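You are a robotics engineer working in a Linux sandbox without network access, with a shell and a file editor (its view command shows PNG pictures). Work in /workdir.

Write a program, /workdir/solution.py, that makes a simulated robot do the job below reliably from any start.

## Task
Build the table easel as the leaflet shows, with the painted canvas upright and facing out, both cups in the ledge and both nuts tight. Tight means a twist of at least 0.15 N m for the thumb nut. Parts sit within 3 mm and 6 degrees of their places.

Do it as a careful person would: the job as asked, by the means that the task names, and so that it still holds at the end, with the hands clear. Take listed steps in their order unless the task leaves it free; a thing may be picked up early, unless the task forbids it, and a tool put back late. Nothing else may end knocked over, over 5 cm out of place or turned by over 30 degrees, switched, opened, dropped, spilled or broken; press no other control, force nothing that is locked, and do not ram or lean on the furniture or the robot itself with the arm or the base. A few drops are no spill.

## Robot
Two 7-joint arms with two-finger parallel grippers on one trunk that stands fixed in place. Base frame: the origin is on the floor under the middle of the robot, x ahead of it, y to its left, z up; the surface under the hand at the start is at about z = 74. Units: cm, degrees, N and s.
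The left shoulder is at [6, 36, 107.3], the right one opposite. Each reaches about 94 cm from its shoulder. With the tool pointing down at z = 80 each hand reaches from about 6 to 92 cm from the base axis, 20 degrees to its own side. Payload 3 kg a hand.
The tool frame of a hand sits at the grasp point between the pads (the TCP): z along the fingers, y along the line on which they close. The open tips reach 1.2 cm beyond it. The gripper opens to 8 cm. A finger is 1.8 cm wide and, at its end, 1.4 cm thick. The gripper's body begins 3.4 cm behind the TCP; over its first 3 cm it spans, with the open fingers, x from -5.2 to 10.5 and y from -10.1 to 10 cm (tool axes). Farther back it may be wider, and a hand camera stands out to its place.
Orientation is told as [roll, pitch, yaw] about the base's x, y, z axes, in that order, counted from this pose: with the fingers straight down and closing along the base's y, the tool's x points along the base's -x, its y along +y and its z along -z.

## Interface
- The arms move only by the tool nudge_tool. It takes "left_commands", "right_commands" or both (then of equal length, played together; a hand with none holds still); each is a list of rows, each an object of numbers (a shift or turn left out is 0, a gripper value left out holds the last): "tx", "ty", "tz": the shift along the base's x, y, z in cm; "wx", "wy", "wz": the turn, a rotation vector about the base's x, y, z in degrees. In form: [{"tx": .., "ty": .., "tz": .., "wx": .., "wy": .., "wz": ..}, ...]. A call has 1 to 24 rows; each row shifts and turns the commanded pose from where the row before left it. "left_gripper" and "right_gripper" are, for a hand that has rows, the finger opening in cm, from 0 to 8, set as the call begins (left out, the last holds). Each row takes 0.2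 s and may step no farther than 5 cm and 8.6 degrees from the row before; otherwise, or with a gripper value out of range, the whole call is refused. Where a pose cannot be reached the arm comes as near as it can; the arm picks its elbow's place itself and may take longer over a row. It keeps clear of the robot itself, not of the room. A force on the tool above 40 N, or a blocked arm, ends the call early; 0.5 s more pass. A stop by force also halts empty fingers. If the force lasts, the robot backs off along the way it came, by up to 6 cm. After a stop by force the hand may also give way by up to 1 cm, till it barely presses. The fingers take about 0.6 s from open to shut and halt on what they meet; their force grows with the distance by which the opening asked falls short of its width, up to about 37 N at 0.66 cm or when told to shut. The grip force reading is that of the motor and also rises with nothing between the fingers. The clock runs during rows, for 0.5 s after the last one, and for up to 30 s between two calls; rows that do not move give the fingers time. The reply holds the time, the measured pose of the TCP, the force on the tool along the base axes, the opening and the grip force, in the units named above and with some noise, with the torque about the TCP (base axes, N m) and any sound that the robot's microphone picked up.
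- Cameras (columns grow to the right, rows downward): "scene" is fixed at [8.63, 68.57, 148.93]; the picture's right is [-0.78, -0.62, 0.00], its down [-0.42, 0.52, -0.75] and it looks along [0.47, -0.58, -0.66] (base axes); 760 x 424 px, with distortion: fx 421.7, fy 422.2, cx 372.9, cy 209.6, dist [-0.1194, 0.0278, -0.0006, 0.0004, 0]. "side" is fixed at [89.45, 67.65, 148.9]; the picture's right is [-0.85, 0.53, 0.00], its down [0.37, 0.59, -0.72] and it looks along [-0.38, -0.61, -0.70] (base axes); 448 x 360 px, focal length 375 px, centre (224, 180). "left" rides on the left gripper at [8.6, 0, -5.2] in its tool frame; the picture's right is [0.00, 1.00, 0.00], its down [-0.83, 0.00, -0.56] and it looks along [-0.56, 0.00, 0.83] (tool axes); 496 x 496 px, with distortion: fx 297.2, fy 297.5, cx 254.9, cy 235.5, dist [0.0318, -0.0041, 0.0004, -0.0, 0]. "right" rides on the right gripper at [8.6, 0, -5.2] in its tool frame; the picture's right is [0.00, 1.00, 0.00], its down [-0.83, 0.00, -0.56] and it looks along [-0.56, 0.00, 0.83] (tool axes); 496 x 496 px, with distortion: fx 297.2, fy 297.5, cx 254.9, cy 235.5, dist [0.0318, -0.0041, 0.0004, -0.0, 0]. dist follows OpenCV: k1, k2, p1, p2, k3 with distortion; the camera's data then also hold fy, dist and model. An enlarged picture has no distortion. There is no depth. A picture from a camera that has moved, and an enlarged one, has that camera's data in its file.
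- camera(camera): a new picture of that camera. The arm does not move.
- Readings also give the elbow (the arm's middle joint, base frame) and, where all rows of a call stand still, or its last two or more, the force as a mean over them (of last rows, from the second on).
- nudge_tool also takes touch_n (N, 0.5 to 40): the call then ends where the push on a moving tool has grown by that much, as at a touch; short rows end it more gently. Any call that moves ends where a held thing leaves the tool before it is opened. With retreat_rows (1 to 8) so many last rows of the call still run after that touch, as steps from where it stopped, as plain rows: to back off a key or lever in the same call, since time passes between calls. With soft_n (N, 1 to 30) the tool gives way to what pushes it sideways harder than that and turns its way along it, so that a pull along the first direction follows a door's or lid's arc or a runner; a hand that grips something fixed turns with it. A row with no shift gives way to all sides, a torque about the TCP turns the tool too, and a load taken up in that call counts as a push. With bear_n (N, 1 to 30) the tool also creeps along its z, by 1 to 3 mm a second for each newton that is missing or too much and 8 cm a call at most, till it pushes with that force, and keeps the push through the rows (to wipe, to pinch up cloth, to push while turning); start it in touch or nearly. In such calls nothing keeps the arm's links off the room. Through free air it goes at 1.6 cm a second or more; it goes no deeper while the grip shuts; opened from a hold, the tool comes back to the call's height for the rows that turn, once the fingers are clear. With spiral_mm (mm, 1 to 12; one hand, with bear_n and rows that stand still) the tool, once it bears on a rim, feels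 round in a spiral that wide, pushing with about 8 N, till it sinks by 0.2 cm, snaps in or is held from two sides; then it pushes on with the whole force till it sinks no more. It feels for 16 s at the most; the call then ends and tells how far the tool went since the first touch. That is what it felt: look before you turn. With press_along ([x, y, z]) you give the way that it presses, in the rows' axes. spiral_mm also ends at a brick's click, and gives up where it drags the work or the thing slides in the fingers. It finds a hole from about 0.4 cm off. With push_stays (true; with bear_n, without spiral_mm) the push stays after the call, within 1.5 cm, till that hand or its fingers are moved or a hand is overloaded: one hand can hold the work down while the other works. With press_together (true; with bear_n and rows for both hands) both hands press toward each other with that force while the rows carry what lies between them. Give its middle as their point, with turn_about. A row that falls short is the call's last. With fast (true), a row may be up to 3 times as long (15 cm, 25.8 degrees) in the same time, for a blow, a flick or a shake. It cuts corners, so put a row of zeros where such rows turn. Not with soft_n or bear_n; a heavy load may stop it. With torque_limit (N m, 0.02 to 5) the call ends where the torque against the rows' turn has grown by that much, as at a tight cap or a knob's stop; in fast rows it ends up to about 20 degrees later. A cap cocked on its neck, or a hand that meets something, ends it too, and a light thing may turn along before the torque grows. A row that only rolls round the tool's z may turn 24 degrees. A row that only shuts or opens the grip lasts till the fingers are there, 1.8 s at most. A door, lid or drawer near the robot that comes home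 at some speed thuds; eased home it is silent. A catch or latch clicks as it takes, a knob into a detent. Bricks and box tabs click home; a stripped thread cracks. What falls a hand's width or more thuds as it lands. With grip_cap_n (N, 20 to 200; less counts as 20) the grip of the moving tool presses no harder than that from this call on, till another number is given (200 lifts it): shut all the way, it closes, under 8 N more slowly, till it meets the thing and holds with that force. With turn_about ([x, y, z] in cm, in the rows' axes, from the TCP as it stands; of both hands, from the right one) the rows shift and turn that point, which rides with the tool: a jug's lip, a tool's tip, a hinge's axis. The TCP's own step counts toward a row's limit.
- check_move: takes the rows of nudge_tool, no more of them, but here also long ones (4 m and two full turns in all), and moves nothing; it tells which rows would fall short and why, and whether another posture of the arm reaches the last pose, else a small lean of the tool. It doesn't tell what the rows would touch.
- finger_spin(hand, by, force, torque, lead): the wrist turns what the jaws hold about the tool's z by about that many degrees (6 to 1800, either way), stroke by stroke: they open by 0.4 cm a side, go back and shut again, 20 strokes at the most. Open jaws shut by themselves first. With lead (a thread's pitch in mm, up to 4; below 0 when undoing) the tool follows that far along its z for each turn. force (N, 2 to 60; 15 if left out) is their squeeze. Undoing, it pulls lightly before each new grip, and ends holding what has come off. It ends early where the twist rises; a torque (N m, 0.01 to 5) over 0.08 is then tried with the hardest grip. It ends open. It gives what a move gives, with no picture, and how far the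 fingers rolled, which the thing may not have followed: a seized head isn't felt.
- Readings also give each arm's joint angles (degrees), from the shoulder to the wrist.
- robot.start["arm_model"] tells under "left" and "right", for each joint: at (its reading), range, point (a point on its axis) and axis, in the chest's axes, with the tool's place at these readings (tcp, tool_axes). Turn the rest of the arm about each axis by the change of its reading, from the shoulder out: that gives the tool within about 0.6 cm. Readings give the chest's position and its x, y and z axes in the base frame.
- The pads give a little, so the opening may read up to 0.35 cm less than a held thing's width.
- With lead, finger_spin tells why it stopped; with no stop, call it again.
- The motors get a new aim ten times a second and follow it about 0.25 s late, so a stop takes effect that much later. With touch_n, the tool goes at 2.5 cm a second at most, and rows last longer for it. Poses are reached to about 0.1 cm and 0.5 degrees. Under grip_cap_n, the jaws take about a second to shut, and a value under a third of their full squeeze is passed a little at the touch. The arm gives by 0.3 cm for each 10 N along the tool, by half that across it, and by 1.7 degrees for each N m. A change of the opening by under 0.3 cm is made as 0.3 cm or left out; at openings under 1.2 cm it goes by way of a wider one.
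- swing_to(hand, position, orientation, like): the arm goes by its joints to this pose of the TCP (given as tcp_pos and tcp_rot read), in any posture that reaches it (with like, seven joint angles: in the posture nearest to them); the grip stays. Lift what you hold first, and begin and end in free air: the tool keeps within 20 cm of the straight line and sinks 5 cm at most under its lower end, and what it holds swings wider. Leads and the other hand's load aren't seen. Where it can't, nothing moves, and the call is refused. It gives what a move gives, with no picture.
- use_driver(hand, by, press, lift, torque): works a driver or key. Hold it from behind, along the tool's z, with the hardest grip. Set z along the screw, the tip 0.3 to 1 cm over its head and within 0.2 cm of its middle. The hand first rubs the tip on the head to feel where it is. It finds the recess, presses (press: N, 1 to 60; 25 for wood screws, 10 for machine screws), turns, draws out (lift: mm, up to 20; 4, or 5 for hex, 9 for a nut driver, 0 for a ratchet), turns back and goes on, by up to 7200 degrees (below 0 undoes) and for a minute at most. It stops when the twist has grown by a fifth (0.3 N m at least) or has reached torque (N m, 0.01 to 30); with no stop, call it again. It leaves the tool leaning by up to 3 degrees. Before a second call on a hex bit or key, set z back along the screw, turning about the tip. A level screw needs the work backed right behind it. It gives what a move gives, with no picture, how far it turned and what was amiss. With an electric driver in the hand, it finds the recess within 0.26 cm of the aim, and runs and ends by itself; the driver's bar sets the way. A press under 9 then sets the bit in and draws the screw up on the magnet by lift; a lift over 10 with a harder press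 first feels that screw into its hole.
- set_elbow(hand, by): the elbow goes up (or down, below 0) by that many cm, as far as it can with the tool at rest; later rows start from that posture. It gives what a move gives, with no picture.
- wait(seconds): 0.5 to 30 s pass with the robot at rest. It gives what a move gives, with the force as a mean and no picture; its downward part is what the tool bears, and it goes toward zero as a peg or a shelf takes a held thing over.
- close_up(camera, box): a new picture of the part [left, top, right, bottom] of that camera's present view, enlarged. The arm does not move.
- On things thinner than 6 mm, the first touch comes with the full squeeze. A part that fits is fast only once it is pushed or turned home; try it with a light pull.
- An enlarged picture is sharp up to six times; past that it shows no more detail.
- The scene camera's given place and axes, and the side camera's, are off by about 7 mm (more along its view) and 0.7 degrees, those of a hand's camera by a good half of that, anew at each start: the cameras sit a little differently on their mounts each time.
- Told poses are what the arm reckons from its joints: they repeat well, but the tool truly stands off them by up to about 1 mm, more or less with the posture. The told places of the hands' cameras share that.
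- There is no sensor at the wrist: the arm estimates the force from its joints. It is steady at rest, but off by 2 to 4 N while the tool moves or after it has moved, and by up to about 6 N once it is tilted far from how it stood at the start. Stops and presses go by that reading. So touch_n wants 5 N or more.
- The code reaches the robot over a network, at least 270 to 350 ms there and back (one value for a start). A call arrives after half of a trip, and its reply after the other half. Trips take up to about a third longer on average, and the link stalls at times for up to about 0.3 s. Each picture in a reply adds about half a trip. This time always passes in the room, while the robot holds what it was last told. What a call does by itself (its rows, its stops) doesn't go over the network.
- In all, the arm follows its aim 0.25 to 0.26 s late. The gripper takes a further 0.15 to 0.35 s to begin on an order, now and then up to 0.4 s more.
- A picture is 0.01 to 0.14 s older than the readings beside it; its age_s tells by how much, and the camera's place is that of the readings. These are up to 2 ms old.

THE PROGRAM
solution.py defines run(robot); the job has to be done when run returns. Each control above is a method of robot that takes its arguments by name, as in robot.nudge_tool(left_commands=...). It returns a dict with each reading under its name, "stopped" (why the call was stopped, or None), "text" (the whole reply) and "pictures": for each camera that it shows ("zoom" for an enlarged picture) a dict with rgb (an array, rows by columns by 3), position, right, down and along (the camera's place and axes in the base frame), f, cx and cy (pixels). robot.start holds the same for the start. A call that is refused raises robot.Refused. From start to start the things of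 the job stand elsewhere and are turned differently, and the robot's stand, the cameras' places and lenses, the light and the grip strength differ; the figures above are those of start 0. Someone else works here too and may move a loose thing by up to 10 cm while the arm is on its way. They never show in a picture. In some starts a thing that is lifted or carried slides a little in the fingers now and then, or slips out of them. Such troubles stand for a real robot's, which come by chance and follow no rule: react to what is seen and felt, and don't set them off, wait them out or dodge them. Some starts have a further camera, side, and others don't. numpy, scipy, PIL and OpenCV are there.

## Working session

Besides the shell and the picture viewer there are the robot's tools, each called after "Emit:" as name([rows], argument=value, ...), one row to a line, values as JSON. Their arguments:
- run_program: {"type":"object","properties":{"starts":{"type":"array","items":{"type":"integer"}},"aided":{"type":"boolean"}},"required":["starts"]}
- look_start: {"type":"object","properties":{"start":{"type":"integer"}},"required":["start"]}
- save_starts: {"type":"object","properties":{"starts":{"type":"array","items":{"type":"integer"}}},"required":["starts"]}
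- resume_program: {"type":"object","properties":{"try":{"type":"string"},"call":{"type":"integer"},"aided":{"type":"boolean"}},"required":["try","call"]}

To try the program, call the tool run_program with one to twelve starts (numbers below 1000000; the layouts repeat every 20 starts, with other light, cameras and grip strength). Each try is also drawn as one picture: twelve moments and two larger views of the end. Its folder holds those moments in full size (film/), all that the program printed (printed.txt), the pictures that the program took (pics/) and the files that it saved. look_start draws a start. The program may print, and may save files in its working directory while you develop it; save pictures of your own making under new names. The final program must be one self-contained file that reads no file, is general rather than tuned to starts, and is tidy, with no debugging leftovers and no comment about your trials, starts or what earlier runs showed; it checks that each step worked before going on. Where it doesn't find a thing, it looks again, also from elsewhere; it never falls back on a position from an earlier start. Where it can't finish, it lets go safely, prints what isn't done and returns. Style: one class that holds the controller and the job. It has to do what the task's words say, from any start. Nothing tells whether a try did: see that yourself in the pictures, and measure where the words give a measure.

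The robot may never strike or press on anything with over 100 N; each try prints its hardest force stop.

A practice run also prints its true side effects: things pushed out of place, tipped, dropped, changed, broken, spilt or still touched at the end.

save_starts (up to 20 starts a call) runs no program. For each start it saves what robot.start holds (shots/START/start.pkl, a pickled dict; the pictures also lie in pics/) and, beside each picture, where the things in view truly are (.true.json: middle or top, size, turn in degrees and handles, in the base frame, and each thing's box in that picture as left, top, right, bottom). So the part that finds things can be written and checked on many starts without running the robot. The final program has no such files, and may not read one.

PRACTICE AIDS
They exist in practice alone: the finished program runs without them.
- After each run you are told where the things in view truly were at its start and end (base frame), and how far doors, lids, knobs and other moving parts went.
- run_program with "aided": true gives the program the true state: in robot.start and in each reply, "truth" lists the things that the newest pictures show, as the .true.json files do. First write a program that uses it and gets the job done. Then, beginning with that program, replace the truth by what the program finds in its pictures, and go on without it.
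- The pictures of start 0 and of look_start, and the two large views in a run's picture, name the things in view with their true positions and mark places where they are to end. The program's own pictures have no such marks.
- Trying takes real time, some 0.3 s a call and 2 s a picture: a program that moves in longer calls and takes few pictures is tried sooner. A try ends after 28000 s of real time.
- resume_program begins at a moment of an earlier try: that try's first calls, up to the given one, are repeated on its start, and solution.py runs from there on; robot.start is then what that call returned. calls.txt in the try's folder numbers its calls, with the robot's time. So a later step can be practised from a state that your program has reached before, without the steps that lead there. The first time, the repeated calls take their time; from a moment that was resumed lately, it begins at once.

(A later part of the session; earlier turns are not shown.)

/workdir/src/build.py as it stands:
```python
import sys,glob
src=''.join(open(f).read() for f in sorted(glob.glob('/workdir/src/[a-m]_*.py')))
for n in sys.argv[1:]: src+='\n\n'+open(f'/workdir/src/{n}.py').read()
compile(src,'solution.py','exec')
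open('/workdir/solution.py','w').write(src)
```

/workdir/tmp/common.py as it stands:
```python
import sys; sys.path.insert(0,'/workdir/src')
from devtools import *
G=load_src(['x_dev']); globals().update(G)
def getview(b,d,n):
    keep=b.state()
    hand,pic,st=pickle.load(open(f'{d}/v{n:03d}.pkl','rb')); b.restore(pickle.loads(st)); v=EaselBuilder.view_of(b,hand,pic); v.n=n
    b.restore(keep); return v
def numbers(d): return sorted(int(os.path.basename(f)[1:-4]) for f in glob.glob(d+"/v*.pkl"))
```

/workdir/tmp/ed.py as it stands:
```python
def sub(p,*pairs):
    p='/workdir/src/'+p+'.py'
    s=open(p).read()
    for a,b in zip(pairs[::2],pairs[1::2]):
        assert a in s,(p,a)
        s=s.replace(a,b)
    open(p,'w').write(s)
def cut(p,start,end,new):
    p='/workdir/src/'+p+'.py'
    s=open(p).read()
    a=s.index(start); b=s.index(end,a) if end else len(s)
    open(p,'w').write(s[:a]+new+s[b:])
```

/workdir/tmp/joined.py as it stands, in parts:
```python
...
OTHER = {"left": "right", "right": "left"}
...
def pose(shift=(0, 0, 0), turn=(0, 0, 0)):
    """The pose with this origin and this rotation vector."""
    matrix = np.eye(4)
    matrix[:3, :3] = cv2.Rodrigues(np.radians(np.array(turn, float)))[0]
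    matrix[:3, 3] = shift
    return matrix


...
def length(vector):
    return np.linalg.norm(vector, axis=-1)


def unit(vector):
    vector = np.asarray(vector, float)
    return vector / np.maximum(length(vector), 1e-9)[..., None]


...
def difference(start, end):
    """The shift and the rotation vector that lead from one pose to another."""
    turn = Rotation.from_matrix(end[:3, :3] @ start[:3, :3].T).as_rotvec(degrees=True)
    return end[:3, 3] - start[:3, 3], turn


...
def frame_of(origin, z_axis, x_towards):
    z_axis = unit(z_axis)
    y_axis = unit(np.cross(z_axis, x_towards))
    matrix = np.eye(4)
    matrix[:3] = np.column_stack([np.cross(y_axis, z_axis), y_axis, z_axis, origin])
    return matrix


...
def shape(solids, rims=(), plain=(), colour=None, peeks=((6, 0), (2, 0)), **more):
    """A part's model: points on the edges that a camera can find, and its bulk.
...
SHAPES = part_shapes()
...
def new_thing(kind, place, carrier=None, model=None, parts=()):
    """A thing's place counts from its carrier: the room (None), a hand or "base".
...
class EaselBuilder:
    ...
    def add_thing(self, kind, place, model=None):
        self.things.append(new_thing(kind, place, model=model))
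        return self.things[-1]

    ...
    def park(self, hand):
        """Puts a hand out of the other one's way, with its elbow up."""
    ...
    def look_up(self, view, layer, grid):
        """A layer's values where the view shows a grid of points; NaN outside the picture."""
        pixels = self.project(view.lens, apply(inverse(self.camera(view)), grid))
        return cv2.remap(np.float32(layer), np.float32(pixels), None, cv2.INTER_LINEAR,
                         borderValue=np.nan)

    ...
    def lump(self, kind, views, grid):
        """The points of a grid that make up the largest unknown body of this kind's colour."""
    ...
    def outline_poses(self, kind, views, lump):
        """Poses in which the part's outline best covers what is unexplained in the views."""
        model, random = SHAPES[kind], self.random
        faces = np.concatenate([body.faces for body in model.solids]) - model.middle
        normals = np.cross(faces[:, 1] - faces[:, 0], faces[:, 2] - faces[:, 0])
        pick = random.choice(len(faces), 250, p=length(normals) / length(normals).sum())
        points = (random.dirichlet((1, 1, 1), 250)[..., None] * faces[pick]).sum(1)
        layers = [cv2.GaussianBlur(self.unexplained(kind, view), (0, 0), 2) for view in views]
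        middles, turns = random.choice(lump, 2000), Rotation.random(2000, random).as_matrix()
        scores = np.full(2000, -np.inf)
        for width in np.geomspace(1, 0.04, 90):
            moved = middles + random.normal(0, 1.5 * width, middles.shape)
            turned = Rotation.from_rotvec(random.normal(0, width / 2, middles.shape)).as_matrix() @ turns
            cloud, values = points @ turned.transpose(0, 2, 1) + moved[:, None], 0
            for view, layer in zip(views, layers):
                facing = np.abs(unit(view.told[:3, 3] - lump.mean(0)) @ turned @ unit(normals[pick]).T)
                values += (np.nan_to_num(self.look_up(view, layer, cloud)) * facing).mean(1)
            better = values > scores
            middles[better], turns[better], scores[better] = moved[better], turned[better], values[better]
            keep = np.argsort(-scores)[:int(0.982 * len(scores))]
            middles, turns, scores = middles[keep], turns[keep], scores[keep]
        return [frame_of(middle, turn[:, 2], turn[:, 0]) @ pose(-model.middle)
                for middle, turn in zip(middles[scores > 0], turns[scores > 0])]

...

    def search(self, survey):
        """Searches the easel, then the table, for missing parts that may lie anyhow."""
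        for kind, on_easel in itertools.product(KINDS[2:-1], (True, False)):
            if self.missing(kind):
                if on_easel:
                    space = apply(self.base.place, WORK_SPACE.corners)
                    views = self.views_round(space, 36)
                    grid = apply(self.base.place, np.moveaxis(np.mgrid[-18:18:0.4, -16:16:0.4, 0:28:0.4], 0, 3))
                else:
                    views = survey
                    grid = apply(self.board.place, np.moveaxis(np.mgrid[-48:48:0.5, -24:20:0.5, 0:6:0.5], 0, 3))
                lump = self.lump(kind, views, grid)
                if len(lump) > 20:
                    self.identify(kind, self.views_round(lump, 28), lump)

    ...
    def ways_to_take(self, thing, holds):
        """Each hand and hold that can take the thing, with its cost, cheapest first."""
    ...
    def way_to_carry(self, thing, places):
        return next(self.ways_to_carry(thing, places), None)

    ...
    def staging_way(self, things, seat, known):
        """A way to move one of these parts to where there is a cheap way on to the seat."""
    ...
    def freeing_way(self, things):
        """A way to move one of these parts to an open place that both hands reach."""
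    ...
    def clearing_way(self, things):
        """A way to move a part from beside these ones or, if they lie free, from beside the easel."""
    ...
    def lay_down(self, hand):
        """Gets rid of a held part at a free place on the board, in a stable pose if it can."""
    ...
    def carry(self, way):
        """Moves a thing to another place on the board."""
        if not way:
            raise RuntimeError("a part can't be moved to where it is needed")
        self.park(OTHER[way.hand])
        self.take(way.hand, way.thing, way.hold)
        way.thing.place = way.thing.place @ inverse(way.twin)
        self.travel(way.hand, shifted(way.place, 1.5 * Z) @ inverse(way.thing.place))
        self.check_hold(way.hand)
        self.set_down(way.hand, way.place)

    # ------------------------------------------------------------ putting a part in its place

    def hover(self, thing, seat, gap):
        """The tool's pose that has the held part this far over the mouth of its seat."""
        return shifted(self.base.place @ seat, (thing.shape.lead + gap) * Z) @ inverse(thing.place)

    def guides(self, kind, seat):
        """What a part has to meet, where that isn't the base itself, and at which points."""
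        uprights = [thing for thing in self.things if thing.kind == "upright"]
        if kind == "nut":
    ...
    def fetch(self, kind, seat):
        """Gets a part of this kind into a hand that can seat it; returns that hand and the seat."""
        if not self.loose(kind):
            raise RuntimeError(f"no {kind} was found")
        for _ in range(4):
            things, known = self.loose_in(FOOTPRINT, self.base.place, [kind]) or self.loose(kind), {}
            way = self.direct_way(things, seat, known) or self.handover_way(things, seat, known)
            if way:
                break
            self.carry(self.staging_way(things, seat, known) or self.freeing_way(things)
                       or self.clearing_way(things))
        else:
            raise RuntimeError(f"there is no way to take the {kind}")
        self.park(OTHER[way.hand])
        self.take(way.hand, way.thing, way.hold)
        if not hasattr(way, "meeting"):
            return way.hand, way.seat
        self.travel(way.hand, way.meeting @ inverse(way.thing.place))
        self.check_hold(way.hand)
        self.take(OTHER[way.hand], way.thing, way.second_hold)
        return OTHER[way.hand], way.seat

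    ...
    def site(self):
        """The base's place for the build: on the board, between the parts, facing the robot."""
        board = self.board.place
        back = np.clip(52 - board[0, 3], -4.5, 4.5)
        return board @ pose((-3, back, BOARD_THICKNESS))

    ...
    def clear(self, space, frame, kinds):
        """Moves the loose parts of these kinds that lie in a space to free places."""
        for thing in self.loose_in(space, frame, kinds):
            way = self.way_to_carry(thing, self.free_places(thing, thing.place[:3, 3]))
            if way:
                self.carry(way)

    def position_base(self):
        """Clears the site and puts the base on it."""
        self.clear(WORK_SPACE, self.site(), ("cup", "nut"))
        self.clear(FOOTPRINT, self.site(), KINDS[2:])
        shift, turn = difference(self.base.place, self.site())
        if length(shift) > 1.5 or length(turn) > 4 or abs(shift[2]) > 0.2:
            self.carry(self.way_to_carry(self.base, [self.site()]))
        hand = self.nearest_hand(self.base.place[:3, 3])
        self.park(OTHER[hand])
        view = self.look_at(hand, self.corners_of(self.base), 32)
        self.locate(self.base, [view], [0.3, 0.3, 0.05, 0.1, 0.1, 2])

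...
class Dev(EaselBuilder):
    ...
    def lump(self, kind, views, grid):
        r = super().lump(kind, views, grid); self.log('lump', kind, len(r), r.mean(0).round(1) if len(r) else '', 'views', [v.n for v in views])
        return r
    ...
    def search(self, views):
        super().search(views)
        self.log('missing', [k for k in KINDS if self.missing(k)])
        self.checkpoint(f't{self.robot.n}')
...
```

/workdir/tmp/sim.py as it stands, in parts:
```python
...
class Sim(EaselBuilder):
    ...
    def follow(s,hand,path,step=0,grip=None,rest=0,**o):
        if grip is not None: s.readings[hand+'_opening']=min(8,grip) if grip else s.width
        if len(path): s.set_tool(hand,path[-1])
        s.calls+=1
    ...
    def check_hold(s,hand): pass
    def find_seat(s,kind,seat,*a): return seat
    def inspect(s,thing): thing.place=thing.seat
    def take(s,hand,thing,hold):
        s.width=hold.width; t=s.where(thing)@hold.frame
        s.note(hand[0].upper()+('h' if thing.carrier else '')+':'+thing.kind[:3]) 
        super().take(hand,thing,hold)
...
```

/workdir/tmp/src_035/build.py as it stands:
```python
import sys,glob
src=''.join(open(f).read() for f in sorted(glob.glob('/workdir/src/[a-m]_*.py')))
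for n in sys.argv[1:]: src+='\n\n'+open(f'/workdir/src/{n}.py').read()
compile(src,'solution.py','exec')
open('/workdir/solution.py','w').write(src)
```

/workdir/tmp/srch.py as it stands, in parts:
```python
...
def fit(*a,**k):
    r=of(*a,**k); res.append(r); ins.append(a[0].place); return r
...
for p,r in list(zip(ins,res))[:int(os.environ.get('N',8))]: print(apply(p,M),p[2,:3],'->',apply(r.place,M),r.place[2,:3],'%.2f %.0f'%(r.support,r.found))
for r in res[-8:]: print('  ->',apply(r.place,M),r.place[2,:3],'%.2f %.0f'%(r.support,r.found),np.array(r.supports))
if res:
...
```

```bash
cd /workdir && cat > tmp/e.py <<'EOF'
from ed import *
cut('d_search','        middles, turns = random.choice','    def search(','''        middles, turns = random.choice(lump, 1200), Rotation.random(1200, random).as_matrix()
        scores = np.full(1200, -np.inf)
        for width in np.geomspace(1, 0.05, 70):
            moved = middles + random.normal(0, 1.5 * width, middles.shape)
            turned = Rotation.from_rotvec(random.normal(0, width / 3, middles.shape)).as_matrix() @ turns
            cloud, values = points @ turned.transpose(0, 2, 1) + moved[:, None], 0
            for view, layer in zip(views, layers):
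                facing = np.abs(unit(view.told[:3, 3] - lump.mean(0)) @ turned @ unit(normals[pick]).T)
                values += (np.nan_to_num(self.look_up(view, layer, cloud)) * facing).mean(1)
            better = values > scores
            middles[better], turns[better], scores[better] = moved[better], turned[better], values[better]
        return [frame_of(middles[k], turns[k, :, 2], turns[k, :, 0]) @ pose(-model.middle)
                for k in np.argsort(-scores) if scores[k] > scores.max() / 2]

    def identify(self, kind, views, lump):
        """Adds a part of this kind if one, in any pose, fits the lump."""
        model, places = SHAPES[kind], []
        for place in self.outline_poses(kind, views, lump):
            twins = [place @ pose(turn=turn * Z) for turn in model.turns]
            place = max(twins, key=lambda twin: max(twin[2, :3] @ up for up in model.rests))
            if len(places) < 90 and all(length(shift) + length(turn) / 15 > 1.7 for shift, turn in (
                    difference(place @ pose(model.middle), other @ pose(model.middle)) for other in places)):
                places.append(place)
        for slack, keep in ((0.4, 6), (0.2, 2), (0.1, 1)):
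            fits = [self.fit(new_thing(kind, place), views, [slack] * 3 + [15 * slack] * 3)
                    for place in places]
            fits = sorted(fits, key=lambda fit: -fit.support ** 2 * fit.found)[:keep]
            places = [fit.place for fit in fits]
        if fits and fits[0].support > 0.45:
            self.add_thing(kind, places[0])

''')
EOF
cd tmp && python3 e.py && cd .. && python3 src/build.py x_dev x_run1; export OMP_NUM_THREADS=1; sed -i 's/^for r in res\[-8:\]/print("good ranks",[i for i,r in enumerate(res[:-8]) if r.support>0.9*res[-2].support])\nfor r in res[-3:]/' tmp/srch.py; (N=0 SEED=1 python3 tmp/srch.py 036 brace 465 490 & N=0 SEED=2 python3 tmp/srch.py 036 brace 465 490; wait); (N=0 SEED=3 python3 tmp/srch.py 036 brace 465 490 & N=0 SEED=4 python3 tmp/srch.py 036 brace 465 490; wait)
```

```text
t 12.701089859008789 590
t 44.502771615982056 added 1 fits 98
good ranks [17, 21, 34, 46, 80, 85]
  -> [62.68 13.85 80.07] [-0.   -0.73  0.68] 0.69 268 [0.69 0.75 0.74 0.67 0.7  0.58]
  -> [62.68 13.85 80.07] [-0.   -0.73  0.68] 0.69 268 [0.69 0.75 0.74 0.67 0.7  0.58]
  -> [62.68 13.85 80.07] [-0.   -0.73  0.68] 0.69 269 [0.69 0.76 0.74 0.67 0.7  0.58]
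t 13.37199854850769 487
t 46.49861264228821 added 1 fits 98
good ranks [68, 78]
  -> [62.09 13.87 79.62] [ 0.05  0.97 -0.24] 0.41 173 [0.6  0.56 0.4  0.44 0.34 0.3 ]
  -> [62.68 13.85 80.07] [-0.   -0.73  0.68] 0.69 269 [0.69 0.76 0.74 0.67 0.7  0.58]
  -> [62.68 13.85 80.07] [-0.   -0.73  0.68] 0.69 269 [0.69 0.76 0.74 0.67 0.7  0.58]
t 13.036502838134766 436
t 45.84101676940918 added 1 fits 98
good ranks [78]
  -> [62.79 13.81 79.98] [ 0.02 -0.98  0.2 ] 0.37 168 [0.31 0.39 0.43 0.47 0.34 0.33]
  -> [62.68 13.85 80.07] [-0.   -0.73  0.68] 0.69 269 [0.69 0.76 0.74 0.67 0.7  0.58]
  -> [62.68 13.85 80.07] [-0.   -0.73  0.68] 0.69 269 [0.69 0.76 0.74 0.67 0.7  0.58]
t 13.885199308395386 601
t 46.17592406272888 added 1 fits 98
good ranks [39, 53, 80]
  -> [62.58 13.83 79.54] [-0.    0.98  0.22] 0.41 173 [0.53 0.38 0.39 0.63 0.41 0.36]
  -> [62.68 13.85 80.07] [-0.   -0.73  0.68] 0.69 268 [0.69 0.75 0.74 0.67 0.7  0.58]
  -> [62.68 13.85 80.07] [-0.   -0.73  0.68] 0.69 268 [0.69 0.75 0.74 0.67 0.7  0.58]
```

```bash
cd /workdir && cat > tmp/e.py <<'EOF'
from ed import *
sub('d_search','faces = np.concatenate([body.faces for body in model.solids]) - model.middle','faces = model.solids[0].faces - model.middle')
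EOF
cd tmp && python3 e.py && cd .. && python3 src/build.py x_dev x_run1; export OMP_NUM_THREADS=1; (N=0 SEED=1 python3 tmp/srch.py 036 brace 465 490 & N=0 SEED=2 python3 tmp/srch.py 036 brace 465 490; wait) | grep -E "good|added"; (N=0 SEED=3 python3 tmp/srch.py 036 brace 465 490 & N=0 SEED=4 python3 tmp/srch.py 036 brace 465 490; wait) | grep -E "good|added"
```

```text
t 40.80843734741211 added 1 fits 98
good ranks [2, 13, 14, 27]
t 41.963061571121216 added 1 fits 98
good ranks [14, 37, 47, 52]
t 34.61788821220398 added 1 fits 98
good ranks [11, 28, 36, 56]
t 34.58005380630493 added 1 fits 98
good ranks [2, 8, 22, 23, 25, 44, 59, 61]
```

```bash
cd /workdir && cat > tmp/e.py <<'EOF'
from ed import *
sub('d_search','len(places) < 90','len(places) < 70')
sub('f_handle','''            self.carry(self.staging_way(things, seat, known) or self.freeing_way(things)
                       or self.clearing_way(things))
''','''            way = (self.staging_way(things, seat, known) or self.freeing_way(things)
                   or self.clearing_way(things))
            if way:
                self.carry(way)
            elif not any(self.salvage(thing) for thing in things):
                raise RuntimeError(f"no hand can take the {kind} where it lies")
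''','''        if not way:
            raise RuntimeError("a part can't be moved to where it is needed")
''','','''    # ------------------------------------------------------------ putting a part in its place
''','''    def salvage(self, thing):
        """Takes an awkwardly lying part by any hold and lays it down; tells if there was a hold."""
        holds = [Record(**{**vars(hold), "frame": hold.frame @ pose(turn=tilt * Y)})
                 for hold in thing.shape.lifts + thing.shape.grasps for tilt in range(-75, 76, 15)]
        ways = self.ways_to_take(thing, holds)
        if ways:
            way = ways[self.random.integers(min(len(ways), 1 + len(self.holds_failed)))]
            self.park(OTHER[way.hand])
            self.take(way.hand, thing, way.hold)
            self.lay_down(way.hand)
        return bool(ways)

    # ------------------------------------------------------------ putting a part in its place
''')
sub('g_job','''            if way:
                self.carry(way)

''','''            if way:
                self.carry(way)
            else:
                self.salvage(thing)

''','''            self.carry(self.way_to_carry(self.base, [self.site()]))
''','''            way = self.way_to_carry(self.base, [self.site()])
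            if not way:
                raise RuntimeError("no hand can move the base")
            self.carry(way)
''')
EOF
cd tmp && python3 e.py && cd .. && python3 src/build.py x_dev x_run1; export OMP_NUM_THREADS=1; sed -i 's/^    def find_seat(s,kind,seat,\*a): return seat/&\n    def find_easel(s,*a,**k): return True/; s/^        if len(path): s.set_tool(hand,path\[-1\])/        if len(path):\n            s.set_tool(hand,path[-1]); q=s.posture(hand,path[-1])\n            if q is not None: s.readings[hand+"_joint angles"]=q/' tmp/sim.py; (timeout 550 python3 tmp/sim.py 0 0 1 2 3 4 5 6 7 8 9 > tmp/s0.txt 2>&1 & timeout 550 python3 tmp/sim.py 0 10 11 12 13 14 15 16 17 18 19 > tmp/s1.txt 2>&1; wait); cat tmp/s0.txt tmp/s1.txt | cut -c1-300
```

```text
L0 s0 bad=0 57s max 14s downs=5
L1 s0 bad=0 55s max 17s downs=5
L2 s0 bad=0 64s max 18s downs=6
L3 s0 bad=0 46s max 12s downs=4
L4 s0 bad=0 95s max 33s downs=5
L5 s0 bad=0 52s max 6s downs=3
L6 s0 bad=0 60s max 21s downs=4
L10 s0 bad=0 78s max 28s downs=7
L11 s0 bad=0 83s max 40s downs=4
L12 s0 bad=0 57s max 36s downs=3
L13 s0 bad=0 104s max 36s downs=6
L14 s0 bad=0 46s max 5s downs=3
L15 s0 bad=0 61s max 18s downs=4
```

```bash
cd /workdir && rm -rf runs/015* runs/026* runs/030*; echo '{"verbose":1,"tries":4,"drop":{"max":5,"spread":9,"p":{"stretcher":0.8,"upright":0.6,"brace":0.3,"ledge":0.7,"canvas":0.35,"rail":0.7,"nut":0.6,"cup":0.7},"range":[0.3,1]}}' > tmp/dev.json
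```

```text
(no output)
```

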